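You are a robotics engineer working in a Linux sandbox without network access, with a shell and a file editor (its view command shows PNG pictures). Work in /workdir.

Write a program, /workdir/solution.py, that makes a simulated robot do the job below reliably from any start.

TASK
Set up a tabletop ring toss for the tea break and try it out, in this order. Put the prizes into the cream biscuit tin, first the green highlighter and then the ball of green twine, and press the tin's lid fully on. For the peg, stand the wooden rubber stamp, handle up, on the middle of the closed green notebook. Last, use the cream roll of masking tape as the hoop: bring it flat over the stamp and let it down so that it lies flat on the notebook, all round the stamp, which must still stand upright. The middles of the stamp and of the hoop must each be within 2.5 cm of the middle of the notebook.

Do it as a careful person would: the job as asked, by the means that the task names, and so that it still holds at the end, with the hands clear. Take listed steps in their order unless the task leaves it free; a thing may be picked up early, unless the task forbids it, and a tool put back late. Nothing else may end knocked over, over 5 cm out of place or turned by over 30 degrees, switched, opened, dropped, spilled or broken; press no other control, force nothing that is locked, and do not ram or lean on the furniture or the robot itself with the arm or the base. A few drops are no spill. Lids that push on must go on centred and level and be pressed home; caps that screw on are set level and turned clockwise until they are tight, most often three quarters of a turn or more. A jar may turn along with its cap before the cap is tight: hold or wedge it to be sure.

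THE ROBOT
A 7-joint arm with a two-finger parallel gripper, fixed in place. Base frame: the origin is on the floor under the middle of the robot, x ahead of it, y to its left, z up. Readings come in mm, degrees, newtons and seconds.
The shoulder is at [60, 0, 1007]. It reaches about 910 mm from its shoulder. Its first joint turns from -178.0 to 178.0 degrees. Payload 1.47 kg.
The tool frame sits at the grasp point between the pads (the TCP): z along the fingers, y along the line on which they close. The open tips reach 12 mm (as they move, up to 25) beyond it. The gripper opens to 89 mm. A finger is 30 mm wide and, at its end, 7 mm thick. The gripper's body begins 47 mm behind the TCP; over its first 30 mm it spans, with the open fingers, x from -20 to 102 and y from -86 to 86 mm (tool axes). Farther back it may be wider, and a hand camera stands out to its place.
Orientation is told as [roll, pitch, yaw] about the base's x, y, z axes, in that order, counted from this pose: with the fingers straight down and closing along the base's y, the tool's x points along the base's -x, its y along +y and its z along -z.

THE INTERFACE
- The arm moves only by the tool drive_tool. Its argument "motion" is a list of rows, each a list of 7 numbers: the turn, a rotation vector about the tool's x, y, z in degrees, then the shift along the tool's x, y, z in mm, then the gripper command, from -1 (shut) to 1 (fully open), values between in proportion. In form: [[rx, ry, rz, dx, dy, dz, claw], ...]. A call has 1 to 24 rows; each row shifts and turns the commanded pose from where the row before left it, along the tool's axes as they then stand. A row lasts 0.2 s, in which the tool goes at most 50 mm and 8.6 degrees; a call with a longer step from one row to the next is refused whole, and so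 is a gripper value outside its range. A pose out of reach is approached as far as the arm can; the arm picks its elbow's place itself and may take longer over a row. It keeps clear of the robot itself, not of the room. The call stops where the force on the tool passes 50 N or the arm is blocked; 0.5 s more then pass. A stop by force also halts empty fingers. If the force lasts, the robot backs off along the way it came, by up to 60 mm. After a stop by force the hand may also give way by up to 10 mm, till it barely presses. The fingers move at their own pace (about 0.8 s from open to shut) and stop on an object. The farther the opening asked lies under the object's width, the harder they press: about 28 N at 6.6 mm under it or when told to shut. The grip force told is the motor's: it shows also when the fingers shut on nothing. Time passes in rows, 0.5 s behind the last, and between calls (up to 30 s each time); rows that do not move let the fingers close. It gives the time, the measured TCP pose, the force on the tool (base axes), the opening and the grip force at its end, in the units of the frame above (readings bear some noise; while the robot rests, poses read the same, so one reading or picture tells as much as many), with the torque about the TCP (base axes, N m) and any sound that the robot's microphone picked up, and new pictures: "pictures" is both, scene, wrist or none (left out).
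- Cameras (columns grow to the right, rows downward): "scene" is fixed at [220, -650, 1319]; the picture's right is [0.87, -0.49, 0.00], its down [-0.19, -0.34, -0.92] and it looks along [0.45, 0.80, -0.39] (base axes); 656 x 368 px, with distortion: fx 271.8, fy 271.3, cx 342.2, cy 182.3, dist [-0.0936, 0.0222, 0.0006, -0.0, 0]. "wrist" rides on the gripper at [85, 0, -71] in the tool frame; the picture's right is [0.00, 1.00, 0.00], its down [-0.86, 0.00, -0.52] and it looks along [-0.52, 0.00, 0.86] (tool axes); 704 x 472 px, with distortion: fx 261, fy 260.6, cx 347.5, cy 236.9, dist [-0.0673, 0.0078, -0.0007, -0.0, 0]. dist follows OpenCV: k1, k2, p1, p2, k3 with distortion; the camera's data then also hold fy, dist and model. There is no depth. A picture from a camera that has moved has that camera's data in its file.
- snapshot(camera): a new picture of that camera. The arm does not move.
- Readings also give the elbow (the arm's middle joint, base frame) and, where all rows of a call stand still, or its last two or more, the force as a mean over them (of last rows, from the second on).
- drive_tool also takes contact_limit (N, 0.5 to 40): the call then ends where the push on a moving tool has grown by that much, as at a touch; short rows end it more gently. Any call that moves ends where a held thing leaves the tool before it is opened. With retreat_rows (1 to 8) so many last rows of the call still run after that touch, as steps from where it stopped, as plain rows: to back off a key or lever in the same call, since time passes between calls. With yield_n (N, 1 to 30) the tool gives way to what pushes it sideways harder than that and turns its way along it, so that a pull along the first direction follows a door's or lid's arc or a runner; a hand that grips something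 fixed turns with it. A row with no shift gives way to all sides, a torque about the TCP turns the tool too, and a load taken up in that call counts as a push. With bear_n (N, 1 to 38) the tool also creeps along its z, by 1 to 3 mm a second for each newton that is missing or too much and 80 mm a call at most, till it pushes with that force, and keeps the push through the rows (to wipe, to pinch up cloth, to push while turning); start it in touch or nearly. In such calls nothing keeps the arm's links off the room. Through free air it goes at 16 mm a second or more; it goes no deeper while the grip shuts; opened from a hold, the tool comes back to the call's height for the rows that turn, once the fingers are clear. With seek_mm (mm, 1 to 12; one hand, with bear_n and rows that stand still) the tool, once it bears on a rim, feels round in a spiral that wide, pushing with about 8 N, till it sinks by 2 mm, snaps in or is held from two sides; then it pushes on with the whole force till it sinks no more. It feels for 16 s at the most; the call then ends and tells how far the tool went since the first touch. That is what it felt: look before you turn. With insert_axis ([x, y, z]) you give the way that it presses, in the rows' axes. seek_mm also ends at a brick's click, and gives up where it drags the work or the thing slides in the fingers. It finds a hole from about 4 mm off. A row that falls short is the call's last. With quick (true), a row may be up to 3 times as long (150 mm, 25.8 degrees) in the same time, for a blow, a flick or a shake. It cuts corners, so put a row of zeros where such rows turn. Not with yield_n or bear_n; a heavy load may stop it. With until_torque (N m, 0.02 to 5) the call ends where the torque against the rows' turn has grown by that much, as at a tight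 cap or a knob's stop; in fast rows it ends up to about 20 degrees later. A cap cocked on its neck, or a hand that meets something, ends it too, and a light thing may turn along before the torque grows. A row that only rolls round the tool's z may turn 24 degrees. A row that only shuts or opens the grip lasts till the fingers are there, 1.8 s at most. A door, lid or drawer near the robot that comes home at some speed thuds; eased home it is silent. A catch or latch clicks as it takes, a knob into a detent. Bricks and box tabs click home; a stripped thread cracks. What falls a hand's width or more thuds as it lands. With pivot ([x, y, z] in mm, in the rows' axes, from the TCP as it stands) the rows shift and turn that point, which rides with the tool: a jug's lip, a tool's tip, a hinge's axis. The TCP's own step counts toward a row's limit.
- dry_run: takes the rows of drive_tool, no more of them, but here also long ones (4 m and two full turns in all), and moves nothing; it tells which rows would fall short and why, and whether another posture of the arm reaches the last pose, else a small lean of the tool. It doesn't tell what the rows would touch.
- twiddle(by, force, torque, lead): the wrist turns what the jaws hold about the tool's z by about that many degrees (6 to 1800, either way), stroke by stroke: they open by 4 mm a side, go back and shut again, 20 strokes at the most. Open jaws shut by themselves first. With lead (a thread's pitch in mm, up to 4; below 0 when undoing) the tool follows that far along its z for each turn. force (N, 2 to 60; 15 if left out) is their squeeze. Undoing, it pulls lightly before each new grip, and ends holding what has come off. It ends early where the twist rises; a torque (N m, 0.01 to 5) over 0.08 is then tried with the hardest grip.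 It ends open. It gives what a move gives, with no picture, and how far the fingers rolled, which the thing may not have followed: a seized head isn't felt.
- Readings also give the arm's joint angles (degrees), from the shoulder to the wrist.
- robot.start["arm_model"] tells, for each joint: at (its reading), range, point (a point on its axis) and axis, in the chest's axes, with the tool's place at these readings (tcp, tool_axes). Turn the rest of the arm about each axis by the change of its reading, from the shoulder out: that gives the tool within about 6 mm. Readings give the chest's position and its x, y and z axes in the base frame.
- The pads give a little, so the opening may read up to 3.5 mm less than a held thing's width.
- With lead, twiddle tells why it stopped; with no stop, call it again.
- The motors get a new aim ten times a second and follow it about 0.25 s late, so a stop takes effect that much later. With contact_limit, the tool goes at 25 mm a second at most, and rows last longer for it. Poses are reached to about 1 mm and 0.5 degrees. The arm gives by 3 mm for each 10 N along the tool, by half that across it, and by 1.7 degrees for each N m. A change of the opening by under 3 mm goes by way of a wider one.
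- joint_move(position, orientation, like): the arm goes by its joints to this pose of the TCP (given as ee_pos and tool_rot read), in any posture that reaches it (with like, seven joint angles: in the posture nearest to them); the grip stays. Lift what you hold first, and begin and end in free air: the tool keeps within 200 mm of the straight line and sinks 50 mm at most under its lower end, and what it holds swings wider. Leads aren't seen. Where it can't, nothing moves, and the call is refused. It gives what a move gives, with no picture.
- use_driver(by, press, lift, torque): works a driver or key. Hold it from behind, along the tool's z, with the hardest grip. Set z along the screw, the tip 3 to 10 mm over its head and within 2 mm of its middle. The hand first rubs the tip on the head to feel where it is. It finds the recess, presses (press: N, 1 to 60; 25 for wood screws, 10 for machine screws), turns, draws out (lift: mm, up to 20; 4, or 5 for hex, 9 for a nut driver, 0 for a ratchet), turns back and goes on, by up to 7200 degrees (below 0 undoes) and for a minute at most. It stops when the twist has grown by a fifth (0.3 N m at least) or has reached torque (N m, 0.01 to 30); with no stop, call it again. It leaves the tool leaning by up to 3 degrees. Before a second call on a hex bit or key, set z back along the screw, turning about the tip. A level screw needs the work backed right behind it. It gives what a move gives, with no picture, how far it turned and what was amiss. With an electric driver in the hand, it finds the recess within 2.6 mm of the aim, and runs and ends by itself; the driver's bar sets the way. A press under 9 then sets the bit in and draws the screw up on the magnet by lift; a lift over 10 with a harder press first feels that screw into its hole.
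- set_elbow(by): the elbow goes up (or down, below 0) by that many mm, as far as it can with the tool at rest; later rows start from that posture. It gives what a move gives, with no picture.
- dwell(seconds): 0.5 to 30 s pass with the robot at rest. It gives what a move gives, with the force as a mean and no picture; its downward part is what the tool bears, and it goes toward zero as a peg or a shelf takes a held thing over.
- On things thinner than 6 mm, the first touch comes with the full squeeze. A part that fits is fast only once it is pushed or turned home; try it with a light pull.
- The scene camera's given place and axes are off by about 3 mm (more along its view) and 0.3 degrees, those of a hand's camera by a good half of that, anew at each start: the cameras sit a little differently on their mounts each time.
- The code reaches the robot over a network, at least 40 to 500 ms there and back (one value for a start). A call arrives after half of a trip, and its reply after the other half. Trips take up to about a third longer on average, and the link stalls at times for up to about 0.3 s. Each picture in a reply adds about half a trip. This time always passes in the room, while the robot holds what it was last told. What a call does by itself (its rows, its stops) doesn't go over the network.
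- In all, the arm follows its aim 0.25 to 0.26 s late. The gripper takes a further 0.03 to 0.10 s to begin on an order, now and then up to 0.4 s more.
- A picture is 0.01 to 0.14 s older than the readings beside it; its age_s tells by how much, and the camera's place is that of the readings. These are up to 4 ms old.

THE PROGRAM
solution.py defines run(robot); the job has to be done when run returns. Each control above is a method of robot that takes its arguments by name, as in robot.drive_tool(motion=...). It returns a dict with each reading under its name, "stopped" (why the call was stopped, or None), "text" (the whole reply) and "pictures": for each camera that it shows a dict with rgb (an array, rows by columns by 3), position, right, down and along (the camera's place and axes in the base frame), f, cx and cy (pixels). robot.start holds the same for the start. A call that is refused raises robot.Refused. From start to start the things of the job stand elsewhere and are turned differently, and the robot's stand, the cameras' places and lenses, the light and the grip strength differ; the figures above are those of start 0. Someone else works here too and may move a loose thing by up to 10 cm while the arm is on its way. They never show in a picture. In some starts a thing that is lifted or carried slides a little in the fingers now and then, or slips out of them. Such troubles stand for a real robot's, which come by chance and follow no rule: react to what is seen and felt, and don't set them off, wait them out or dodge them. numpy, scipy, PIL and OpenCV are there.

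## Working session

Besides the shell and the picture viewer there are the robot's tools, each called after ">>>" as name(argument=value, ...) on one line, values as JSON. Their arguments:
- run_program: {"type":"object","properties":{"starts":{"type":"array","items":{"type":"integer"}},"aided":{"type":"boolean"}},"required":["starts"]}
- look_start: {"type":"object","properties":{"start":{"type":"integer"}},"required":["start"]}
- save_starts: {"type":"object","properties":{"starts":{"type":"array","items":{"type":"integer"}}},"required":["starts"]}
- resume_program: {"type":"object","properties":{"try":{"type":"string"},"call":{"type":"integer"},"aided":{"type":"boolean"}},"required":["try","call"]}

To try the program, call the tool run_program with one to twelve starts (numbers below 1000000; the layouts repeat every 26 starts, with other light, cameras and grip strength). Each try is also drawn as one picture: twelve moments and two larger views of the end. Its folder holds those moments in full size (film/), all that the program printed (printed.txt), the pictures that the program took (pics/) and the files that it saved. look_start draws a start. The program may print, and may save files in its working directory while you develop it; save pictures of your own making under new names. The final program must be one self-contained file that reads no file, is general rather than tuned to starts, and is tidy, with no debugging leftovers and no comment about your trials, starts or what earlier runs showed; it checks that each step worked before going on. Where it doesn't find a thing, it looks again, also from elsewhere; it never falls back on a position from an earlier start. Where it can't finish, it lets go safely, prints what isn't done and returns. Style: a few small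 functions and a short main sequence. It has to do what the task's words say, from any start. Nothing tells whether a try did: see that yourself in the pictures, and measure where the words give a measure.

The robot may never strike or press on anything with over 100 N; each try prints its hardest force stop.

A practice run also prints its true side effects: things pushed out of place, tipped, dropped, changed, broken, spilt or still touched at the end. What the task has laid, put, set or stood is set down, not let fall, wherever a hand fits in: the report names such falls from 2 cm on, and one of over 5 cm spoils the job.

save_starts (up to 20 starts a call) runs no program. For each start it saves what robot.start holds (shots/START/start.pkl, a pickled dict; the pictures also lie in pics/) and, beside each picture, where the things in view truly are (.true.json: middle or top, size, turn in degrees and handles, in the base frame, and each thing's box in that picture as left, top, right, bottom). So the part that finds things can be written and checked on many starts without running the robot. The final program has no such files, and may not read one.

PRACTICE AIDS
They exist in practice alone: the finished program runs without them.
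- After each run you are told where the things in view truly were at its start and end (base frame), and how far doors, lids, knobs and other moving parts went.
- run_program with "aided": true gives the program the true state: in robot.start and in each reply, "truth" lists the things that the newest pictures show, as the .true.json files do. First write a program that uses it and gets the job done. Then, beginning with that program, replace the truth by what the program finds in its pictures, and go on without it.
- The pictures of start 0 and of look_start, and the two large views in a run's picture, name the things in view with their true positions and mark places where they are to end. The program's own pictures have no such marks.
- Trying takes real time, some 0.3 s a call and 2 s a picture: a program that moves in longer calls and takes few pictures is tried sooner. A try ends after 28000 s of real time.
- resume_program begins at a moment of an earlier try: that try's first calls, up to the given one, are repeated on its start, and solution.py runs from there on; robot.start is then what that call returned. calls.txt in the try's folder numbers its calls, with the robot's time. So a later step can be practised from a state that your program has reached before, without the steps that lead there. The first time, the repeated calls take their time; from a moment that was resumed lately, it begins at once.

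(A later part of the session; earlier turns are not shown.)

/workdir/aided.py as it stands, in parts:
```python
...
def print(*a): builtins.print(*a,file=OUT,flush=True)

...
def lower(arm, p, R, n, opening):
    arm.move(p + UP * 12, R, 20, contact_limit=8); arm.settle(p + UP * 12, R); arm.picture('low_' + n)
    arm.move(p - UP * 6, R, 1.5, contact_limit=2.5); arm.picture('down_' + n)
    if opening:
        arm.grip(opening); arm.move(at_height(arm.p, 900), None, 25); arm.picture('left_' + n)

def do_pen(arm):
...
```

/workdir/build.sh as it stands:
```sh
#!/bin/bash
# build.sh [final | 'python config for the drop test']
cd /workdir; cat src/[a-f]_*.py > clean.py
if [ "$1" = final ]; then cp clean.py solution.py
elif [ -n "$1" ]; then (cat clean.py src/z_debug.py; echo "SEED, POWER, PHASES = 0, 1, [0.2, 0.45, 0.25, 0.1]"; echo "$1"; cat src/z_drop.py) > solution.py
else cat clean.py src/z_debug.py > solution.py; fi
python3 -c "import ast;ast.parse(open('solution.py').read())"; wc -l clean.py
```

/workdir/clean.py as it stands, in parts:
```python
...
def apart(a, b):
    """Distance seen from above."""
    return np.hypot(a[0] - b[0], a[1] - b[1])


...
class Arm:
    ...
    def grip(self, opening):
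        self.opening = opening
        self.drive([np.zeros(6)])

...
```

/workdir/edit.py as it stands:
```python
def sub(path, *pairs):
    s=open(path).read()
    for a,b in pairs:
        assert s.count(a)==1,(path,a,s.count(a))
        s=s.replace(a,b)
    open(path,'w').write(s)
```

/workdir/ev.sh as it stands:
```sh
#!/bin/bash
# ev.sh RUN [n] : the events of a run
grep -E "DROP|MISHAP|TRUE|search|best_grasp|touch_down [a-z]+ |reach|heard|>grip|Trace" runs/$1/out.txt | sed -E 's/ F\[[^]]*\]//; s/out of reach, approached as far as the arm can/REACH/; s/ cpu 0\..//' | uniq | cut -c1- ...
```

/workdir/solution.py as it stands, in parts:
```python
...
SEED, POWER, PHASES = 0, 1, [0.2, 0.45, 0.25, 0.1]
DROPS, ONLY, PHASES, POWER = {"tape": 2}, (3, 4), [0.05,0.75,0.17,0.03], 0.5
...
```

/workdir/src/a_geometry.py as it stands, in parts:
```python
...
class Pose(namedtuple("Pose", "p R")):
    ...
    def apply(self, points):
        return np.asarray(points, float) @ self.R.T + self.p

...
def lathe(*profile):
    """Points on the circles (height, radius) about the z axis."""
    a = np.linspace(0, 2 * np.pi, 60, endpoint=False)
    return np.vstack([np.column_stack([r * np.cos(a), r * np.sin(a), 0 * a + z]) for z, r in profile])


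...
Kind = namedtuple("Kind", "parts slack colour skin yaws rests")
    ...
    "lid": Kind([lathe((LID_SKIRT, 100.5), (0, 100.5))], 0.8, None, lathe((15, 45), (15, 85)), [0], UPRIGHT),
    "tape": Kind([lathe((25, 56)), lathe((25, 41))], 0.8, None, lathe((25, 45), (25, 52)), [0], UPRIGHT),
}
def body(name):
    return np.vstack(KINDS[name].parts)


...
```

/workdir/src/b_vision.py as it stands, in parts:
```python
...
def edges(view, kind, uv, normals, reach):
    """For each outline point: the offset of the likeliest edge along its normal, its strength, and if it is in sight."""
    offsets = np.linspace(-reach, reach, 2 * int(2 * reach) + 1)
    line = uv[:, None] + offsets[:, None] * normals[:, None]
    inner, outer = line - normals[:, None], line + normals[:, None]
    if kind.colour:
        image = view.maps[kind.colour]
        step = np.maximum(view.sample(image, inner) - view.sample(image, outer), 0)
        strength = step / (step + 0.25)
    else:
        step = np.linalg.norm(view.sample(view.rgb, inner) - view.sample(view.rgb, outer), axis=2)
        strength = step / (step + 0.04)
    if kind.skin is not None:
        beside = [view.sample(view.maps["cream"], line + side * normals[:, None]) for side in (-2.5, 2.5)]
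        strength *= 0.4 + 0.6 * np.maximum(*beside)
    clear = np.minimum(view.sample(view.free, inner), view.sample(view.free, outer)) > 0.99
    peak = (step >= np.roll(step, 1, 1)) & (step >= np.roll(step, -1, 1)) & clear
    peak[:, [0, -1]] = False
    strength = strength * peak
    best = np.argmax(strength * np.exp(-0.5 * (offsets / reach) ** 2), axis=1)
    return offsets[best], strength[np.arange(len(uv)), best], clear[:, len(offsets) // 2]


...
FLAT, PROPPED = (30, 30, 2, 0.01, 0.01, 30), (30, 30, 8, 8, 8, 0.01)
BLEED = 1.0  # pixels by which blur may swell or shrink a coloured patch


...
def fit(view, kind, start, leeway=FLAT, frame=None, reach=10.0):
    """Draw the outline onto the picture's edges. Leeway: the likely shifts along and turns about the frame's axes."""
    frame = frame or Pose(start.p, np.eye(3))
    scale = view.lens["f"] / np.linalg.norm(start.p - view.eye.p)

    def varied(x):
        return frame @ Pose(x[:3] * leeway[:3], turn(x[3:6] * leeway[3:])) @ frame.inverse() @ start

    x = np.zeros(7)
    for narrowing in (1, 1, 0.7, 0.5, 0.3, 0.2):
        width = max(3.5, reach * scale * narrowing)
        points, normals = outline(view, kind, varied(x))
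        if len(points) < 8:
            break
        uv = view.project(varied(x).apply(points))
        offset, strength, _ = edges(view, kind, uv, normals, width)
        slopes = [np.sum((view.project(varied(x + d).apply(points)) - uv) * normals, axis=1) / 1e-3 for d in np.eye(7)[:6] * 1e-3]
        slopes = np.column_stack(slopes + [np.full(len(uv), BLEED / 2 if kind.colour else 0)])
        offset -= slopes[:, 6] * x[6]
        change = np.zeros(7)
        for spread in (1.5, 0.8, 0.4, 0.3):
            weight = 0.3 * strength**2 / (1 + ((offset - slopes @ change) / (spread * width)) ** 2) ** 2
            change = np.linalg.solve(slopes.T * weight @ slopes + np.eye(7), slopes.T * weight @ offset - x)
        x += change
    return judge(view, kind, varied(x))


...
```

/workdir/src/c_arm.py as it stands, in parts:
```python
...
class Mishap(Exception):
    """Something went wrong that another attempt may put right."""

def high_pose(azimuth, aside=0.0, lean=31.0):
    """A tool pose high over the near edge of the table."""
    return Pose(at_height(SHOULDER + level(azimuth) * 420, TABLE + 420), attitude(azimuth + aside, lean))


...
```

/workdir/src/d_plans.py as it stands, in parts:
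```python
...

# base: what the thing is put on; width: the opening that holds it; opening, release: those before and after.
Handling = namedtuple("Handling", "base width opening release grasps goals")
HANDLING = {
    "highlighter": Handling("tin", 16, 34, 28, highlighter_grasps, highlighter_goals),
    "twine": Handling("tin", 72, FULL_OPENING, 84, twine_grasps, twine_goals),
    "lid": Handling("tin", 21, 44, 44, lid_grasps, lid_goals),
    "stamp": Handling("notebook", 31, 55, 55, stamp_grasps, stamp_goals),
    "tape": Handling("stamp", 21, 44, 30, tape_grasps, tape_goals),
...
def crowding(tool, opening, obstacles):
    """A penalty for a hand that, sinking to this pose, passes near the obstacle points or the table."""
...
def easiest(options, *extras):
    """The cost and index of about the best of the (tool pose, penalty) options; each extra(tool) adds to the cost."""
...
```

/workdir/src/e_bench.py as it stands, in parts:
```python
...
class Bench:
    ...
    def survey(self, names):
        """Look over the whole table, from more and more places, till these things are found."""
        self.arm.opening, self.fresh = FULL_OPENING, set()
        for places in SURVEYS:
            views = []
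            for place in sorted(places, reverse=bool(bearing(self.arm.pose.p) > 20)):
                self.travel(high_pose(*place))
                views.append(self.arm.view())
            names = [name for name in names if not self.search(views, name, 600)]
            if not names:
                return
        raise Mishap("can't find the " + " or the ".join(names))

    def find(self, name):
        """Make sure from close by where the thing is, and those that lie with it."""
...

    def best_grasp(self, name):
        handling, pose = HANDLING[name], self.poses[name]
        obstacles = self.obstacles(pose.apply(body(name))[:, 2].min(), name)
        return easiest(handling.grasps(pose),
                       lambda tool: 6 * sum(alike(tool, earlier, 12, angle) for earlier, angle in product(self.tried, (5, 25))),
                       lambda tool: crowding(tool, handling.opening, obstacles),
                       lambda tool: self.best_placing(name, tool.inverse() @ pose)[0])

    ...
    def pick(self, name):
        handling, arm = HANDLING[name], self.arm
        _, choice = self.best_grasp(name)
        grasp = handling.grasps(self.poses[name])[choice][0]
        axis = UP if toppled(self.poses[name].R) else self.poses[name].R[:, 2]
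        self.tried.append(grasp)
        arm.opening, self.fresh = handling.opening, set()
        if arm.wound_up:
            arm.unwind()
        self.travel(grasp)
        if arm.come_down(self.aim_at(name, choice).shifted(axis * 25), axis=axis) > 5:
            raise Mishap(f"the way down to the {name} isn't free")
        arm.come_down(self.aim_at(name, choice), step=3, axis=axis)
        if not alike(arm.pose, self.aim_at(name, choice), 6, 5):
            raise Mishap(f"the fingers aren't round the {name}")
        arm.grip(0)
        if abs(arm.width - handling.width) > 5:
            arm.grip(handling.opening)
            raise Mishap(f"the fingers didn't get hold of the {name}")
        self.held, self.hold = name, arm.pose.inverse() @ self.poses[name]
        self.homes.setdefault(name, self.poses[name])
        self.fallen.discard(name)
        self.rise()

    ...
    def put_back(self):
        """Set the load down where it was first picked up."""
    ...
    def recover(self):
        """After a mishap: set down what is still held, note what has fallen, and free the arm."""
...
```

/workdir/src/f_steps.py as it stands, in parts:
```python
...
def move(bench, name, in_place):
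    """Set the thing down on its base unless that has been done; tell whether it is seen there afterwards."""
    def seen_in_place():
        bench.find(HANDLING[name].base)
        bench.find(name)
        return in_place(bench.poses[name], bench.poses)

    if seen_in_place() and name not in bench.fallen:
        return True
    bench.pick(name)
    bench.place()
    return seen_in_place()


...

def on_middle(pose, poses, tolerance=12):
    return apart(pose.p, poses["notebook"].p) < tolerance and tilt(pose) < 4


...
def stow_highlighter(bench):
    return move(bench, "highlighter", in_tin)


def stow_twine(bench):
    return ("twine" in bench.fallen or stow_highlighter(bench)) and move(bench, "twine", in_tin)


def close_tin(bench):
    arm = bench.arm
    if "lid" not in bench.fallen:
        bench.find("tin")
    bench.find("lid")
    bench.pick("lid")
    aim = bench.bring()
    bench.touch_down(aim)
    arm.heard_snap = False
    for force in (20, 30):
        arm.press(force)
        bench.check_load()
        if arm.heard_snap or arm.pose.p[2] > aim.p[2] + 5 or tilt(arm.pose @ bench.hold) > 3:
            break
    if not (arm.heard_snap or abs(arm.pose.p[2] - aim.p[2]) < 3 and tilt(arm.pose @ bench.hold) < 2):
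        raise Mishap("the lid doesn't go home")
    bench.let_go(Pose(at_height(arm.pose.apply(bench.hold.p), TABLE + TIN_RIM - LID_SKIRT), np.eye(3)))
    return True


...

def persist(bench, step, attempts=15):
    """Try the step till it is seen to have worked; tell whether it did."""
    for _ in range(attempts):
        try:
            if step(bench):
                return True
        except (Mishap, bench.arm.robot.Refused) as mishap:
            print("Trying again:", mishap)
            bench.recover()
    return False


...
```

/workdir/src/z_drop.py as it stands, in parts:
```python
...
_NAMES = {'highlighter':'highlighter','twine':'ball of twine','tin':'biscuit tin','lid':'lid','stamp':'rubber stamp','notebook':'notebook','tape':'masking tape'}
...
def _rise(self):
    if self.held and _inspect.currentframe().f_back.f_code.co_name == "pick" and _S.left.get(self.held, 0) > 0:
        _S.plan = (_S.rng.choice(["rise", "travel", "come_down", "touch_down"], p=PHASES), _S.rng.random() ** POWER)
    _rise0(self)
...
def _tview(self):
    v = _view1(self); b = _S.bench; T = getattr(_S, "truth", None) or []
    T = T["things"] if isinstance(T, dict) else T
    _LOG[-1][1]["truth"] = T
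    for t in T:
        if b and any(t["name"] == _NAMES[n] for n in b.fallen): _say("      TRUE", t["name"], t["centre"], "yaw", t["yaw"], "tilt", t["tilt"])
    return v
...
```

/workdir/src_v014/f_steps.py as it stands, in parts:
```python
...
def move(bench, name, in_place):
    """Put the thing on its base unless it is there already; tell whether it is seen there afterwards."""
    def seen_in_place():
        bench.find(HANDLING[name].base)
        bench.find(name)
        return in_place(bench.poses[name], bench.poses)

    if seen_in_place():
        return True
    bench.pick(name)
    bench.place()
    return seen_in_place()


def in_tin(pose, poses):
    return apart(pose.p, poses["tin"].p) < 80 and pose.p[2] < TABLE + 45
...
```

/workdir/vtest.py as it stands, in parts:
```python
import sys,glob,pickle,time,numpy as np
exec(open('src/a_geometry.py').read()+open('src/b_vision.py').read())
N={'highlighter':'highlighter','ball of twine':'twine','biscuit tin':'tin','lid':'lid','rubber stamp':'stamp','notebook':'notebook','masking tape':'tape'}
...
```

```bash
cd /workdir && python3 - <<'E'
from edit import sub
sub('src/b_vision.py',
('''BLEED = 1.0  # pixels by which blur may swell or shrink a coloured patch
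''','''

def bleed(kind, points, scale):
    """The pixels by which blur may shift each outline point: it swells coloured patches and the tape's thin core."""
    return np.ones(len(points)) if kind.colour else 3 * scale * (np.hypot(points[:, 0], points[:, 1]) < 45)
'''),
('''    if kind.colour:
        offset -= np.clip(np.mean(offset[clear]), -BLEED, BLEED)
''','''    give = bleed(kind, points, scale) * clear
    offset -= give * np.clip(give @ offset / (give @ give + 1e-6), -1, 1)
'''),
('''[np.full(len(uv), BLEED / 2 if kind.colour else 0)]''','''[bleed(kind, points, scale) / 2]'''))
E
./build.sh; sed -i 's/^V=.*/V=[(41,.8),(41,1.1),(40.5,1.1)]/' /tmp/t5.py; time python3 /tmp/t5.py
```

```text
1001 clean.py
0 200 36
   (41, 0.8) score mean 0.97 p5 0.90 min 0.84 | err mean 1.7 max 3.0 | tilt mean 0.2 p95 0.3| dz -0.6
   (41, 1.1) score mean 0.97 p5 0.90 min 0.85 | err mean 1.7 max 3.0 | tilt mean 0.2 p95 0.3| dz -0.6
   (40.5, 1.1) score mean 0.97 p5 0.90 min 0.84 | err mean 1.7 max 3.0 | tilt mean 0.2 p95 0.3| dz -0.6
200 400 95
   (41, 0.8) score mean 0.96 p5 0.84 min 0.70 | err mean 1.8 max 3.9 | tilt mean 1.3 p95 9.1| dz 0.6
   (41, 1.1) score mean 0.97 p5 0.86 min 0.74 | err mean 1.8 max 3.9 | tilt mean 1.3 p95 9.1| dz 0.6
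   (40.5, 1.1) score mean 0.98 p5 0.89 min 0.81 | err mean 1.8 max 3.9 | tilt mean 2.2 p95 10.9| dz 0.7
400 750 190
   (41, 0.8) score mean 0.94 p5 0.71 min 0.52 | err mean 3.2 max 6.6 | tilt mean 0.8 p95 2.9| dz 0.4
   (41, 1.1) score mean 0.95 p5 0.70 min 0.54 | err mean 3.2 max 6.6 | tilt mean 0.8 p95 2.9| dz 0.4
   (40.5, 1.1) score mean 0.97 p5 0.87 min 0.55 | err mean 3.3 max 7.8 | tilt mean 0.7 p95 2.6| dz 0.4
real	1m19.041s
user	2m19.940s
sys	0m3.178s
```

```bash
cd /workdir && python3 - <<'E'
from edit import sub
sub('src/b_vision.py',('Kind([lathe((25, 56)), lathe((25, 41))], 0.8,','Kind([lathe((25, 56)), lathe((25, 40.5))], 1.2,')) if False else None
sub('src/a_geometry.py',) 
import re
for f in ('src/a_geometry.py','src/b_vision.py'):
    s=open(f).read()
    if 'lathe((25, 41))], 0.8' in s: open(f,'w').write(s.replace('lathe((25, 41))], 0.8','lathe((25, 40.5))], 1.2')); print('tape in',f)
sub('src/d_plans.py',('Handling("notebook", 31, 55, 55,','Handling("notebook", 31, 55, 44,'),
 ('opening, release: those before and after.','opening, release: those before and after.'))
sub('src/e_bench.py',
('''    def best_grasp(self, name):
        handling, pose = HANDLING[name], self.poses[name]
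        obstacles = self.obstacles(pose.apply(body(name))[:, 2].min(), name)
        return easiest(handling.grasps(pose),
''','''    def room(self, name, grasp):
        """The penalty for what is near a hand at this grasp, and the opening to come with: a narrow one in a tight spot."""
        obstacles = self.obstacles(self.poses[name].apply(body(name))[:, 2].min(), name)
        return min((crowding(grasp, opening, obstacles) + penalty, opening)
                   for opening, penalty in ((HANDLING[name].opening, 0), (HANDLING[name].release, 10)))

    def best_grasp(self, name):
        pose = self.poses[name]
        return easiest(HANDLING[name].grasps(pose),
'''),
('lambda tool: crowding(tool, handling.opening, obstacles),\n                       lambda tool: self.best_placing','lambda tool: self.room(name, tool)[0],\n                       lambda tool: self.best_placing'),
('''        self.tried.append(grasp)
        arm.opening, self.fresh = handling.opening, set()
''','''        _, opening = self.room(name, grasp)
        self.tried.append(grasp)
        arm.opening, self.fresh = opening, set()
'''),
('''            arm.grip(handling.opening)
''','''            arm.grip(opening)
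'''))
sub('src/f_steps.py',
('''    if seen_in_place() and name not in bench.fallen:
        return True
    bench.pick(name)
''','''    if seen_in_place():
        if name not in bench.fallen:
            return True
        bench.pick(name)
        bench.put_back()
        return False
    bench.pick(name)
'''))
sub('src/z_drop.py',('_S.rng.random() ** POWER)','_S.rng.random() ** POWER * 0.999)'))
E
./build.sh 'DROPS, ONLY, PHASES, POWER = {"tape": 1, "twine": 1}, (0, 1, 3, 4), [0,1,0,0], 0.02'
```

```text
tape in src/a_geometry.py
1011 clean.py
```

>>> run_program(starts=[3,25,21,8], aided=true)

```text
start 3: the program ran to its end; ended at 446 s after 249 calls; force stops 0; side effects: masking tape was dropped, not set down; twine ball was dropped, not set down; ball of twine was let fall 10 cm into its place; masking tape was let fall 7 cm into its place; picture: runs/020_start3/film.png
truly, at the start (base frame, mm): highlighter middle [240.0, 354.0, 758.0], turned 45.0 degrees; biscuit tin middle [420.0, 465.0, 792.0], turned -133.0 degrees; ball of twine middle [332.0, 271.0, 785.0], turned -41.0 degrees; rubber stamp middle [810.0, 273.0, 789.0], turned -45.0 degrees; notebook middle [472.0, 214.0, 756.0], turned -47.0 degrees; masking tape middle [642.0, -12.0, 762.0], turned -155.0 degrees
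truly, at the end (base frame, mm): highlighter middle [428.0, 435.0, 762.0], turned 0.0 degrees; biscuit tin middle [420.0, 465.0, 792.0], turned -133.0 degrees; ball of twine middle [417.0, 494.0, 789.0], turned 28.0 degrees; rubber stamp middle [475.0, 207.0, 802.0], turned -118.0 degrees; notebook middle [472.0, 214.0, 756.0], turned -47.0 degrees; masking tape middle [474.0, 207.0, 775.0], turned -84.0 degrees; order card middle [742.0, 177.0, 750.0], turned -43.0 degrees
truly, parts that move: top green box blank left dust flap turns from 90 (shut) to 0 (open) degrees: 0 at the start, 0 to 0 on the way, 0 at the end; top green box blank tuck flap turns from 90 (shut) to 0 (open) degrees: -0.1 at the start, -0.1 to -0.1 on the way, -0.1 at the end; green box blank tuck flap turns from 90 (shut) to 0 (open) degrees: 0 at the start, 0 to 0 on the way, 0 at the end; green box blank tuck flap turns from 90 (shut) to 0 (open) degrees: -0 at the start, -0 to -0 on the way, -0 at the end; desk fan speed dial turns from 0 (shut) to 120 (open) degrees: 0 at the start, 0 to 0 on the way, 0 at the end; green box blank tuck flap turns from 90 (shut) to 0 (open) degrees: 0 at the start, 0 to 0 on the way, 0 at the end; top green box blank left back hook flap turns from 90 (shut) to 0 (open) degrees: -0 at the start, -0 to -0 on the way, -0 at the end; top green box blank lid turns from 90 (shut) to 0 (open) degrees: 0 at the start, 0 to 0 on the way, 0 at the end
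Trying again: the twine is no longer where it was
DROP twine travel 5 of 6
Trying again: dropped for the test
DROP tape travel 8 of 9
Trying again: dropped for the test
The ring toss is set up and tried out.

start 25: the program ran to its end; ended at 423 s after 226 calls; force stops 0; side effects: masking tape was dropped, not set down; twine ball was dropped, not set down; ball of twine was let fall 9 cm into its place; masking tape was let fall 9 cm into its place; picture: runs/020_start25/film.png
truly, at the start (base frame, mm): highlighter middle [251.0, 451.0, 758.0], turned -11.0 degrees; biscuit tin middle [396.0, 523.0, 792.0], turned -45.0 degrees; ball of twine middle [339.0, 350.0, 785.0], turned -2.0 degrees; rubber stamp middle [599.0, 497.0, 789.0], turned -45.0 degrees; notebook middle [456.0, 189.0, 756.0], turned -45.0 degrees; masking tape middle [676.0, 75.0, 762.0], turned 134.0 degrees
truly, at the end (base frame, mm): highlighter middle [397.0, 497.0, 762.0], turned -13.0 degrees; biscuit tin middle [396.0, 523.0, 792.0], turned -45.0 degrees; ball of twine middle [404.0, 553.0, 789.0], turned 13.0 degrees; rubber stamp middle [454.0, 188.0, 802.0], turned -13.0 degrees; notebook middle [456.0, 189.0, 756.0], turned -45.0 degrees; masking tape middle [454.0, 188.0, 775.0], turned 94.0 degrees; order card middle [707.0, 212.0, 750.0], turned -43.0 degrees; ink pad middle [816.0, 102.0, 757.0], turned -45.0 degrees
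truly, parts that move: top green box blank left dust flap turns from 90 (shut) to 0 (open) degrees: 0 at the start, 0 to 0 on the way, 0 at the end; top green box blank tuck flap turns from 90 (shut) to 0 (open) degrees: -0.1 at the start, -0.1 to -0.1 on the way, -0.1 at the end; desk fan speed dial turns from 0 (shut) to 120 (open) degrees: 0 at the start, 0 to 0 on the way, 0 at the end; green box blank tuck flap turns from 90 (shut) to 0 (open) degrees: 0 at the start, 0 to 0 on the way, 0 at the end; green box blank tuck flap turns from 90 (shut) to 0 (open) degrees: -0 at the start, -0 to -0 on the way, -0 at the end; top green box blank left back hook flap turns from 90 (shut) to 0 (open) degrees: -0 at the start, -0 to -0 on the way, -0 at the end; green box blank left back hook flap turns from 90 (shut) to 0 (open) degrees: -0 at the start, -0 to -0 on the way, -0 at the end; green box blank left back hook flap turns from 90 (shut) to 0 (open) degrees: -0 at the start, -0 to -0 on the way, -0 at the end
DROP twine travel 7 of 8
Trying again: dropped for the test
DROP tape travel 8 of 9
Trying again: dropped for the test
Trying again: stopped in row 1: the held thing left the tool; the commanded pose is now the measured one
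The ring toss is set up and tried out.

start 21: the program ran to its end; ended at 376 s after 226 calls; force stops 0; side effects: masking tape was dropped, not set down; twine ball was dropped, not set down; ball of twine was let fall 8 cm into its place; masking tape was let fall 9 cm into its place; picture: runs/020_start21/film.png
truly, at the start (base frame, mm): highlighter middle [167.0, 408.0, 758.0], turned -31.0 degrees; biscuit tin middle [402.0, 528.0, 792.0], turned 133.0 degrees; ball of twine middle [273.0, 332.0, 785.0], turned -32.0 degrees; rubber stamp middle [611.0, 496.0, 789.0], turned -45.0 degrees; notebook middle [491.0, 299.0, 756.0], turned 114.0 degrees; masking tape middle [771.0, 11.0, 762.0], turned -156.0 degrees; lid middle [169.0, 608.0, 767.0], turned -45.0 degrees
truly, at the end (base frame, mm): highlighter middle [392.0, 470.0, 762.0], turned 167.0 degrees; biscuit tin middle [402.0, 528.0, 792.0], turned 133.0 degrees; ball of twine middle [405.0, 542.0, 789.0], turned -21.0 degrees; rubber stamp middle [491.0, 299.0, 802.0], turned -19.0 degrees; notebook middle [491.0, 299.0, 756.0], turned 114.0 degrees; masking tape middle [491.0, 300.0, 775.0], turned -178.0 degrees; order card middle [742.0, 248.0, 750.0], turned -43.0 degrees; desk fan speed dial middle [710.0, 583.0, 797.0], turned to 0.0 degrees (shut 0.0, open 120.0)
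truly, parts that move: top green box blank left dust flap turns from 90 (shut) to 0 (open) degrees: 0 at the start, 0 to 0 on the way, 0 at the end; top green box blank tuck flap turns from 90 (shut) to 0 (open) degrees: -0.1 at the start, -0.1 to -0.1 on the way, -0.1 at the end; green box blank tuck flap turns from 90 (shut) to 0 (open) degrees: 0 at the start, 0 to 0 on the way, 0 at the end; green box blank tuck flap turns from 90 (shut) to 0 (open) degrees: -0 at the start, -0 to -0 on the way, -0 at the end; desk fan speed dial turns from 0 (shut) to 120 (open) degrees: 0 at the start, 0 to 0 on the way, 0 at the end; green box blank tuck flap turns from 90 (shut) to 0 (open) degrees: 0 at the start, 0 to 0 on the way, 0 at the end; top green box blank lid turns from 90 (shut) to 0 (open) degrees: 0 at the start, 0 to 0 on the way, 0 at the end; top green box blank left back hook flap turns from 90 (shut) to 0 (open) degrees: -0 at the start, -0 to -0 on the way, -0 at the end
DROP twine travel 8 of 9
Trying again: dropped for the test
Trying again: stopped in row 5: the held thing left the tool; the commanded pose is now the measured one
DROP tape travel 11 of 12
Trying again: dropped for the test
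Trying again: the fingers aren't round the tape
Trying again: the fingers aren't round the tape
The ring toss is set up and tried out.

start 8: the program ran to its end; ended at 375 s after 198 calls; force stops 0; side effects: masking tape was dropped, not set down; twine ball was dropped, not set down; ball of twine was let fall 10 cm into its place; masking tape was let fall 8 cm into its place; picture: runs/020_start8/film.png
truly, at the start (base frame, mm): highlighter middle [194.0, 322.0, 758.0], turned 139.0 degrees; biscuit tin middle [396.0, 523.0, 792.0], turned -45.0 degrees; ball of twine middle [301.0, 367.0, 785.0], turned 42.0 degrees; rubber stamp middle [641.0, 395.0, 789.0], turned -45.0 degrees; notebook middle [441.0, 262.0, 756.0], turned -38.0 degrees; masking tape middle [658.0, -50.0, 762.0], turned 139.0 degrees; desk fan vanes middle [695.0, 568.0, 1015.0], turned to -0.0 degrees (shut 0.0, open 180.0); desk fan speed dial middle [675.0, 548.0, 797.0], turned to 0.0 degrees (shut 0.0, open 120.0); lid middle [134.0, 573.0, 767.0], turned -45.0 degrees
truly, at the end (base frame, mm): highlighter middle [346.0, 490.0, 762.0], turned 125.0 degrees; biscuit tin middle [396.0, 523.0, 792.0], turned -45.0 degrees; ball of twine middle [406.0, 534.0, 789.0], turned 34.0 degrees; rubber stamp middle [435.0, 263.0, 802.0], turned -1.0 degrees; notebook middle [441.0, 262.0, 756.0], turned -38.0 degrees; masking tape middle [435.0, 264.0, 775.0], turned 141.0 degrees; order card middle [707.0, 212.0, 750.0], turned -43.0 degrees; desk fan speed dial middle [675.0, 548.0, 797.0], turned to 0.0 degrees (shut 0.0, open 120.0)
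truly, parts that move: desk fan vanes turns from 0 (shut) to 180 (open) degrees: -0 at the start, -0 to -0 on the way, -0 at the end; desk fan speed dial turns from 0 (shut) to 120 (open) degrees: 0 at the start, 0 to 0 on the way, 0 at the end; top green box blank left dust flap turns from 90 (shut) to 0 (open) degrees: 0 at the start, 0 to 0 on the way, 0 at the end; top green box blank tuck flap turns from 90 (shut) to 0 (open) degrees: -0.1 at the start, -0.1 to -0.1 on the way, -0.1 at the end; green box blank tuck flap turns from 90 (shut) to 0 (open) degrees: 0 at the start, 0 to 0 on the way, 0 at the end; green box blank tuck flap turns from 90 (shut) to 0 (open) degrees: -0 at the start, -0 to -0 on the way, -0 at the end; top green box blank left back hook flap turns from 90 (shut) to 0 (open) degrees: -0 at the start, -0 to -0 on the way, -0 at the end; green box blank left back hook flap turns from 90 (shut) to 0 (open) degrees: -0 at the start, -0 to -0 on the way, -0 at the end
DROP twine travel 7 of 8
Trying again: dropped for the test
DROP tape travel 10 of 11
Trying again: dropped for the test
Trying again: stopped in row 2: the held thing left the tool; the commanded pose is now the measured one
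The ring toss is set up and tried out.
```

```bash
cd /workdir && printf 'def run(robot):\n    robot.dwell(seconds=1)\n' > solution.py; grep -n -iE "left the tool|thud" runs/019_start17/calls.txt runs/019_start19/calls.txt runs/014_start10/calls.txt | cut -c1-200 | head; sed -n 25,40p runs/019_start17/calls.txt | cut -c1-150; grep -n -B3 -A3 "MISHAP" runs/019_start17/out.txt | head -12 | cut -c1-220;  grep -n -B2 -A6 "MISHAP" runs/014_start10/out.txt | cut -c1-200 | head -40
```

```text
25 42.9 s drive_tool
26 43.8 s drive_tool
27 44.0 s snapshot
28 45.1 s drive_tool
29 46.2 s drive_tool
30 47.4 s drive_tool
31 49.5 s drive_tool
32 53.3 s joint_move
33 56.0 s drive_tool
34 56.9 s drive_tool
35 57.1 s snapshot
36 59.0 s drive_tool
37 59.2 s snapshot
38 62.5 s drive_tool
39 62.7 s snapshot
40 66.5 s drive_tool
41-      refit notebook score 0.96 share 0.63 at [501.1 194.3 750. ] moved [-0.7  1.6  0. ] turned 0.0 tilt 0.0
42-  t45.1 come_down>go>_dropdrive n1 p[499.6, 191.9, 861.7] F[0.1, -0.3, -0.7] w28.8 f1.3 q[-73, 53, 81, 141, -58, 20, -16] e1178  
43-  t46.2 bring>come_down>_dropdrive n1 p[499.7, 191.0, 860.9] F[0.5, -0.3, -0.7] w0.1 f22.7 q[-73, 53, 81, 141, -58, 20, -17] e1176 STOP ['stopped in row 1: the held thing left the tool; the commanded pose is now the m
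44:MISHAP the stamp slipped out of the fingers
45-  t47.4 rise>go>_dropdrive n2 p[500.4, 191.1, 889.4] F[0.8, -0.3, 0.2] w0.1 f22.5 q[-76, 54, 88, 141, -55, 24, -18] e1176  
46-  t49.5 recover>unwind>_dropdrive n7 p[441.4, 166.7, 1170.2] F[-0.2, 0.1, -0.1] w0.1 f22.6 q[-90, 59, 133, 123, -30, 66, -16] e1188  
47-  t56.0 travel>go>_dropdrive n6 p[441.0, 167.3, 977.7] F[-0.4, 0.5, 0.4] w88.9 f0.0 q[27, -22, -3, 142, -1, 44, 1] e1300  
--
110-  t116.7 rise>go>_dropdrive n2 p[719.0, -27.5, 811.6] F[0.9, -0.9, -0.7] w22.0 f27.6 q[6, 36, -13, 115, -22, -11, 28] e1216  
111-  t117.7 rise>go>_dropdrive n1 p[719.4, -27.6, 814.9] F[-0.6, -0.4, -1.2] w22.0 f27.8 q[6, 35, -13, 115, -22, -11, 28] e1217  
112-DROP tape travel 7 of 10 [513.9, 202.0, 888.1]
113:MISHAP dropped for the test
71-  VIEW 16 move>pick>aim_at
72-      refit twine score 0.03 share 1.00 at [194.6 367.3 750. ] moved [ 8.3 -6.7  0. ] turned 0.2 tilt 0.0
73:MISHAP the twine is no longer where it was
74-  t78.3 find>travel>go n7 p[376.8, 438.1, 894.9] F[-0.3, 0.1, 0.9] w88.3 f0.2 q[-10, 13, 60, 134, -43, 11, 33] e1286  
75-  t79.0 find>travel>go n1 p[373.8, 439.7, 895.1] F[0.1, 1.0, 0.1] w88.3 f0.0 q[-10, 13, 61, 135, -43, 11, 33] e1283  
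76-  VIEW 17 move>seen_in_place>find
77-      refit highlighter score 0.98 share 1.00 at [409.8 526.1 754. ] moved [-0.   0.3  0. ] turned 0.0 tilt 0.0
78-      refit tin score 0.86 share 0.96 at [416.2 497.1 750. ] moved [-0.2  0.3  0. ] turned 2.7 tilt 0.0
79-  t81.2 find>travel>go n7 p[177.4, 345.6, 903.8] F[0.7, 0.3, 0.6] w88.3 f0.0 q[-63, 38, 132, 157, -46, 40, 33] e1261  
--
97-  t93.4 move>pick>grip n1 p[228.2, 328.7, 793.7] F[0.0, -0.5, -0.2] w72.3 f28.0 q[-48, 10, 102, 160, -42, 10, 31] e1298  
98-  t95.5 pick>rise>go n5 p[229.5, 328.2, 913.3] F[-0.1, 0.5, 0.0] w0.0 f22.6 q[-67, 39, 129, 153, -44, 46, 32] e1255 STOP ['stopped in row 5: the held thing left the tool; the commanded pose is now 
99:MISHAP stopped in row 5: the held thing left the tool; the commanded pose is now the measured one
100-  t98.5 find>travel>go n7 p[375.1, 439.8, 896.4] F[-1.6, 1.1, -0.1] w88.8 f0.1 q[-10, 13, 61, 134, -43, 11, 33] e1288  
101-  VIEW 23 move>seen_in_place>find
102-      refit highlighter score 0.97 share 1.00 at [409.9 525.9 754. ] moved [ 0.1 -0.3  0. ] turned 0.0 tilt 0.0
103-      refit tin score 0.86 share 0.96 at [416.4 496.8 750. ] moved [ 0.2 -0.3  0. ] turned 4.5 tilt 0.0
104-  t100.8 find>travel>go n7 p[218.2, 306.9, 904.7] F[0.2, 0.7, 0.4] w88.8 f0.1 q[-72, 42, 133, 158, -45, 45, 33] e1248  
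105-  t101.6 find>travel>go n1 p[219.4, 308.9, 910.1] F[0.0, -0.6, 0.6] w88.8 f0.0 q[-72, 42, 133, 157, -44, 47, 32] e1247  
--
222-  t213.0 pick>rise>go n5 p[746.5, -138.6, 888.2] F[0.2, 1.3, -1.5] w22.1 f28.1 q[-147, -46, 128, 99, 83, 27, -59] e1187  
223-  t216.9 bring>travel>go n11 p[448.5, 151.9, 890.8] F[0.1, -0.1, -0.6] w0.0 f22.4 q[-46, -97, 85, 153, 91, 58, -3] e980 STOP ['heard: thud', 'stopped in row 11: the held thing left the tool; the c
224:MISHAP stopped in row 11: the held thing left the tool; the commanded pose is now the measured one
225-  t219.9 find>travel>go n8 p[431.7, 175.6, 900.7] F[-1.7, -0.1, -1.1] w89.2 f0.0 q[-57, -84, 70, 149, 90, 80, -55] e1054  
226-  VIEW 49 ring_stamp>find
227-      refit notebook score 0.97 share 1.00 at [469.2 194.8 750. ] moved [-0.2  0.1  0. ] turned 0.0 tilt 0.0
228-      refit stamp score 0.98 share 1.00 at [465.  193.6 763. ] moved [-0.3 -0.1  0. ] turned 0.7 tilt 0.0
229-      refit tape score 0.00 share 1.00 at [472.5 186.  750. ] moved [ 1.7 -7.8  0. ] turned 0.7 tilt 0.0
230-  VIEW 50 ring_stamp>move>seen_in_place>find
--
250-  t234.9 pick>rise>go n5 p[582.7, 27.2, 889.3] F[0.2, -0.1, 0.6] w0.0 f19.6 q[-91, -80, 83, 139, 115, 68, -67] e1061  
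251-  t235.7 pick>rise>go n1 p[583.0, 27.6, 889.2] F[-0.5, 0.4, -0.1] w0.0 f22.1 q[-91, -80, 83, 139, 115, 68, -67] e1061 STOP ['stopped in row 1: the held thing left the tool; the commanded pose is n
252:MISHAP stopped in row 1: the held thing left the tool; the commanded pose is now the measured one
253-  t238.5 find>travel>go n7 p[431.2, 177.4, 902.4] F[-1.0, -0.1, -0.7] w88.7 f0.1 q[-57, -84, 70, 150, 90, 80, -54] e1056  
254-  t239.2 find>travel>go n1 p[431.6, 177.6, 900.0] F[0.5, -0.2, -0.7] w88.7 f0.0 q[-57, -84, 71, 149, 90, 80, -55] e1059  
255-  VIEW 55 ring_stamp>find
256-      refit notebook score 0.98 share 1.00 at [469.4 194.7 750. ] moved [0.4 0.1 0. ] turned 0.1 tilt 0.0
257-      refit stamp score 0.99 share 1.00 at [465.1 193.6 763. ] moved [0.3 0.1 0. ] turned 1.3 tilt 0.0
258-  t241.0 find>travel>go n5 p[527.4, 63.7, 895.1] F[0.6, 0.2, 0.4] w88.7 f0.0 q[-81, -81, 77, 143, 100, 73, -57] e1063  
```

>>> resume_program(try="019_start17", call=31, aided=true)

```text
start 17: the program ran to its end; ended at 51 s after 1 calls; force stops 0; side effects: none; picture: runs/021_start17/film.png
truly, at the start (base frame, mm): highlighter middle [312.0, 417.0, 758.0], turned -166.0 degrees; biscuit tin middle [466.0, 523.0, 792.0], turned -45.0 degrees; ball of twine middle [360.0, 332.0, 785.0], turned -45.0 degrees; rubber stamp middle [564.0, 361.0, 789.0], turned -45.0 degrees; notebook middle [504.0, 190.0, 756.0], turned -177.0 degrees; masking tape middle [723.0, -74.0, 762.0], turned 55.0 degrees
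truly, at the end (base frame, mm): highlighter middle [312.0, 417.0, 758.0], turned -166.0 degrees; biscuit tin middle [466.0, 523.0, 792.0], turned -45.0 degrees; ball of twine middle [360.0, 332.0, 785.0], turned -45.0 degrees; rubber stamp middle [497.0, 183.0, 802.0], turned -19.0 degrees; notebook middle [504.0, 190.0, 756.0], turned -177.0 degrees; masking tape middle [723.0, -74.0, 762.0], turned 55.0 degrees
truly, parts that move: desk fan speed dial turns from 0 (shut) to 120 (open) degrees: 0 at the start, 0 to 0 on the way, 0 at the end; desk fan vanes turns from 0 (shut) to 180 (open) degrees: -0 at the start, -0 to -0 on the way, -0 at the end; top green box blank left dust flap turns from 90 (shut) to 0 (open) degrees: 0 at the start, 0 to 0 on the way, 0 at the end; ink pad lid turns from 0 (shut) to 180 (open) degrees: 180 at the start, 180 to 180 on the way, 180 at the end
```

```bash
cd /workdir && grep -nE " (21[0-9]|9[4-8])\.[0-9] s" runs/014_start10/calls.txt
```

```text
65:65 95.5 s drive_tool
66:66 98.5 s drive_tool
67:67 98.5 s snapshot
145:145 210.0 s snapshot
146:146 211.2 s drive_tool
147:147 213.0 s drive_tool
148:148 216.9 s drive_tool
149:149 219.9 s drive_tool
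```

>>> resume_program(try="014_start10", call=148, aided=true)

```text
start 10: the program ran to its end; ended at 223 s after 1 calls; force stops 0; side effects: stamp tipped; masking tape is still touched; picture: runs/022_start10/film.png
truly, at the start (base frame, mm): highlighter middle [254.0, 247.0, 758.0], turned 151.0 degrees; biscuit tin middle [415.0, 499.0, 792.0], turned 60.0 degrees; ball of twine middle [185.0, 374.0, 785.0], turned 128.0 degrees; rubber stamp middle [611.0, 404.0, 789.0], turned -45.0 degrees; notebook middle [466.0, 197.0, 756.0], turned -29.0 degrees; masking tape middle [763.0, -93.0, 762.0], turned -84.0 degrees
truly, at the end (base frame, mm): biscuit tin middle [414.0, 499.0, 792.0], turned 60.0 degrees; rubber stamp middle [469.0, 220.0, 779.0], turned -28.0 degrees; notebook middle [466.0, 197.0, 756.0], turned -29.0 degrees; masking tape middle [465.0, 195.0, 878.0], turned -93.0 degrees; order card middle [707.0, 212.0, 750.0], turned -43.0 degrees; lid middle [414.0, 499.0, 838.0], turned -70.0 degrees; ink pad middle [816.0, 102.0, 757.0], turned -45.0 degrees; round sticker middle [844.0, 282.0, 751.0], turned -45.0 degrees; ink pad lid middle [867.0, 153.0, 752.0], turned to 180.0 degrees (shut 0.0, open 180.0)
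truly, parts that move: top green box blank left dust flap turns from 90 (shut) to 0 (open) degrees: 0 at the start, 0 to 0 on the way, 0 at the end; desk fan speed dial turns from 0 (shut) to 120 (open) degrees: 0 at the start, 0 to 0 on the way, 0 at the end; top green box blank tuck flap turns from 90 (shut) to 0 (open) degrees: -0.1 at the start, -0.1 to -0.1 on the way, -0.1 at the end; desk fan vanes turns from 0 (shut) to 180 (open) degrees: -0 at the start, -0 to -0 on the way, -0 at the end; green box blank tuck flap turns from 90 (shut) to 0 (open) degrees: 0 at the start, 0 to 0 on the way, 0 at the end; green box blank tuck flap turns from 90 (shut) to 0 (open) degrees: -0 at the start, -0 to -0 on the way, -0 at the end; top green box blank left back hook flap turns from 90 (shut) to 0 (open) degrees: -0 at the start, -0 to -0 on the way, -0 at the end; green box blank left back hook flap turns from 90 (shut) to 0 (open) degrees: -0 at the start, -0 to -0 on the way, -0 at the end
```

```bash
cd /workdir && for s in 3 25 21 8; do echo == $s; ./ev.sh 020_start$s 200 150 | grep -E "DROP|MISHAP|best_grasp|TRUE" | sed -E 's/ q\[.*//; s/ choice.*//; s/stopped in row//; s/; the commanded.*//' | awk '!/TRUE/ || !t {print} {t=/TRUE/}' | tr -s ' ' | tr '\n' ';' | cut -c1-1300; echo; done
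```

```text
== 3
 best_grasp highlighter cost 6.7; best_grasp twine cost 13.7;MISHAP the twine is no longer where it was; best_grasp twine cost 14.8;DROP twine travel 5 of 6 [420.1, 495.1, 904.7];MISHAP dropped for the test; TRUE ball of twine [408.0, 486.0, 789.0] yaw -15.0 tilt 0; best_grasp twine cost 20.5; TRUE ball of twine [408.0, 486.0, 789.0] yaw -15.0 tilt 0; best_grasp twine cost 12.8; best_grasp stamp cost 3.7; best_grasp tape cost 0.9;DROP tape travel 8 of 9 [458.9, 254.6, 888.2];MISHAP dropped for the test; TRUE masking tape [471.0, 212.0, 775.0] yaw -151.0 tilt 0; best_grasp tape cost 81.2; TRUE masking tape [471.0, 212.0, 775.0] yaw -151.0 tilt 0; best_grasp stamp cost 6.7; best_grasp tape cost 1.4;

== 25
 best_grasp highlighter cost 14.0; best_grasp twine cost 16.3;DROP twine travel 7 of 8 [403.2, 555.0, 906.1];MISHAP dropped for the test; TRUE ball of twine [398.0, 545.0, 789.0] yaw 26.0 tilt 0; best_grasp twine cost 25.7; TRUE ball of twine [398.0, 545.0, 789.0] yaw 26.0 tilt 0; best_grasp twine cost 16.3; best_grasp stamp cost 5.2; best_grasp tape cost 1.7;DROP tape travel 8 of 9 [460.8, 237.4, 887.9];MISHAP dropped for the test; TRUE masking tape [458.0, 186.0, 775.0] yaw 120.0 tilt 0; best_grasp tape cost 71.3; TRUE masking tape [458.0, 186.0, 775.0] yaw 120.0 tilt 0;MISHAP 1: the held thing left the tool; TRUE masking tape [454.0, 185.0, 775.0] yaw 127.0 tilt 0; best_grasp tape cost 72.7; TRUE masking tape [454.0, 185.0, 775.0] yaw 127.0 tilt 0; best_grasp tape cost 1.6;

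== 21
 best_grasp highlighter cost 15.2; best_grasp twine cost 13.3;DROP twine travel 8 of 9 [418.3, 557.6, 906.9];MISHAP dropped for the test; TRUE ball of twine [402.0, 544.0, 789.0] yaw -11.0 tilt 0; best_grasp twine cost 23.1; TRUE ball of twine [402.0, 544.0, 789.0] yaw -11.0 tilt 0;MISHAP 5: the held thing left the tool; TRUE ball of twine [391.0, 551.0, 789.0] yaw -2.0 tilt 0; best_grasp twine cost 18.9; TRUE ball of twine [391.0, 551.0, 789.0] yaw -2.0 tilt 0; best_grasp twine cost 14.2; best_grasp stamp cost 5.2; best_grasp tape cost 1.9;DROP tape travel 11 of 12 [468.5, 257.9, 887.7];MISHAP dropped for the test; TRUE masking tape [489.0, 299.0, 775.0] yaw -179.0 tilt 0; best_grasp tape cost 81.7; TRUE masking tape [489.0, 299.0, 775.0] yaw -179.0 tilt 0;MISHAP the fingers aren't round the tape; TRUE masking tape [489.0, 299.0, 775.0] yaw -179.0 tilt 0; best_grasp tape cost 79.7; TRUE masking tape [489.0, 299.0, 775.0] yaw -179.0 tilt 0;MISHAP the fingers aren't round the tape; TRUE masking tape [489.0, 299.0, 775.0] yaw -179.0 tilt 0; best_grasp tape cost 75.8; TRUE masking tape [489.0, 299.0, 775.0] yaw -179.0 tilt 0; best_grasp tape cost 2.4;

== 8
 best_grasp highlighter cost 12.5; best_grasp twine cost 14.7;DROP twine travel 7 of 8 [418.6, 545.3, 905.6];MISHAP dropped for the test; TRUE ball of twine [399.0, 544.0, 789.0] yaw 33.0 tilt 0; best_grasp twine cost 26.2; TRUE ball of twine [399.0, 544.0, 789.0] yaw 33.0 tilt 0; best_grasp twine cost 14.1; best_grasp stamp cost 4.6; best_grasp tape cost 1.3;DROP tape travel 10 of 11 [432.3, 304.1, 886.3];MISHAP dropped for the test; TRUE masking tape [438.0, 263.0, 775.0] yaw 154.0 tilt 0; best_grasp tape cost 75.3; TRUE masking tape [438.0, 263.0, 775.0] yaw 154.0 tilt 0; best_grasp tape cost 0.8;MISHAP 2: the held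 thing left the tool; TRUE masking tape [657.0, -56.0, 762.0] yaw 154.0 tilt 0; best_grasp tape cost 1.4; TRUE masking tape [657.0, -56.0, 762.0] yaw 154.0 tilt 0;
```

```bash
cd /workdir && python3 - <<'E'
from edit import sub
sub('src/f_steps.py',
('''    if seen_in_place():
        if name not in bench.fallen:
            return True
        bench.pick(name)
        bench.put_back()
        return False
    bench.pick(name)
''','''    # What has fallen into its place is taken up and set down properly, if the hand fits in.
    if seen_in_place() and (name not in bench.fallen or bench.best_grasp(name)[0] > 90):
        return True
    bench.pick(name)
'''),
('''    return ("twine" in bench.fallen or stow_highlighter(bench)) and move(bench, "twine", in_tin)
''','''    return (near_tin(bench, "twine", 80) or stow_highlighter(bench)) and move(bench, "twine", in_tin)
'''),
('''    if "lid" not in bench.fallen:
        bench.find("tin")
''','''    if not near_tin(bench, "lid", 175):
        bench.find("tin")
'''),
('''def on_middle(''','''def near_tin(bench, name, distance):
    return apart(bench.poses[name].p, bench.poses["tin"].p) < distance


def on_middle('''),
('''def persist(bench, step, attempts=15):
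    """Try the step till it is seen to have worked; tell whether it did."""
    for _ in range(attempts):
        try:
            if step(bench):
                return True
        except (Mishap, bench.arm.robot.Refused) as mishap:
            print("Trying again:", mishap)
            bench.recover()
    return False
''','''def persist(bench, step, attempts=20, searches=3):
    """Try the step till it is seen to have worked; tell whether it did."""
    while attempts and searches:
        attempts -= 1
        try:
            if step(bench):
                return True
        except (Mishap, bench.arm.robot.Refused) as mishap:
            print("Mishap:", mishap)
            searches -= isinstance(mishap, Missing)
            bench.recover()
    return False
'''))
sub('src/c_arm.py',('''def high_pose(''','''class Missing(Mishap):
    """A thing wasn't seen from anywhere."""


def high_pose('''))
sub('src/e_bench.py',
('''raise Mishap("can't find the "''','''raise Missing("can't find the "'''),
('''        self.tried.append(grasp)
''','''        self.tried.append(grasp)
        self.fallen.discard(name)
'''),
('''        self.homes.setdefault(name, self.poses[name])
        self.fallen.discard(name)
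''','''        self.homes.setdefault(name, self.poses[name])
'''))
sub('src/z_drop.py',('if b and any(t["name"] == _NAMES[n] for n in b.fallen)','if b and any(t["name"] == _NAMES[n] for n in b.fallen)'))
E
./build.sh 'DROPS, ONLY, PHASES, POWER = {"highlighter": 2}, (0, 1, 2), [0.25,0.6,0.15,0], 1'
```

```text
1018 clean.py
```

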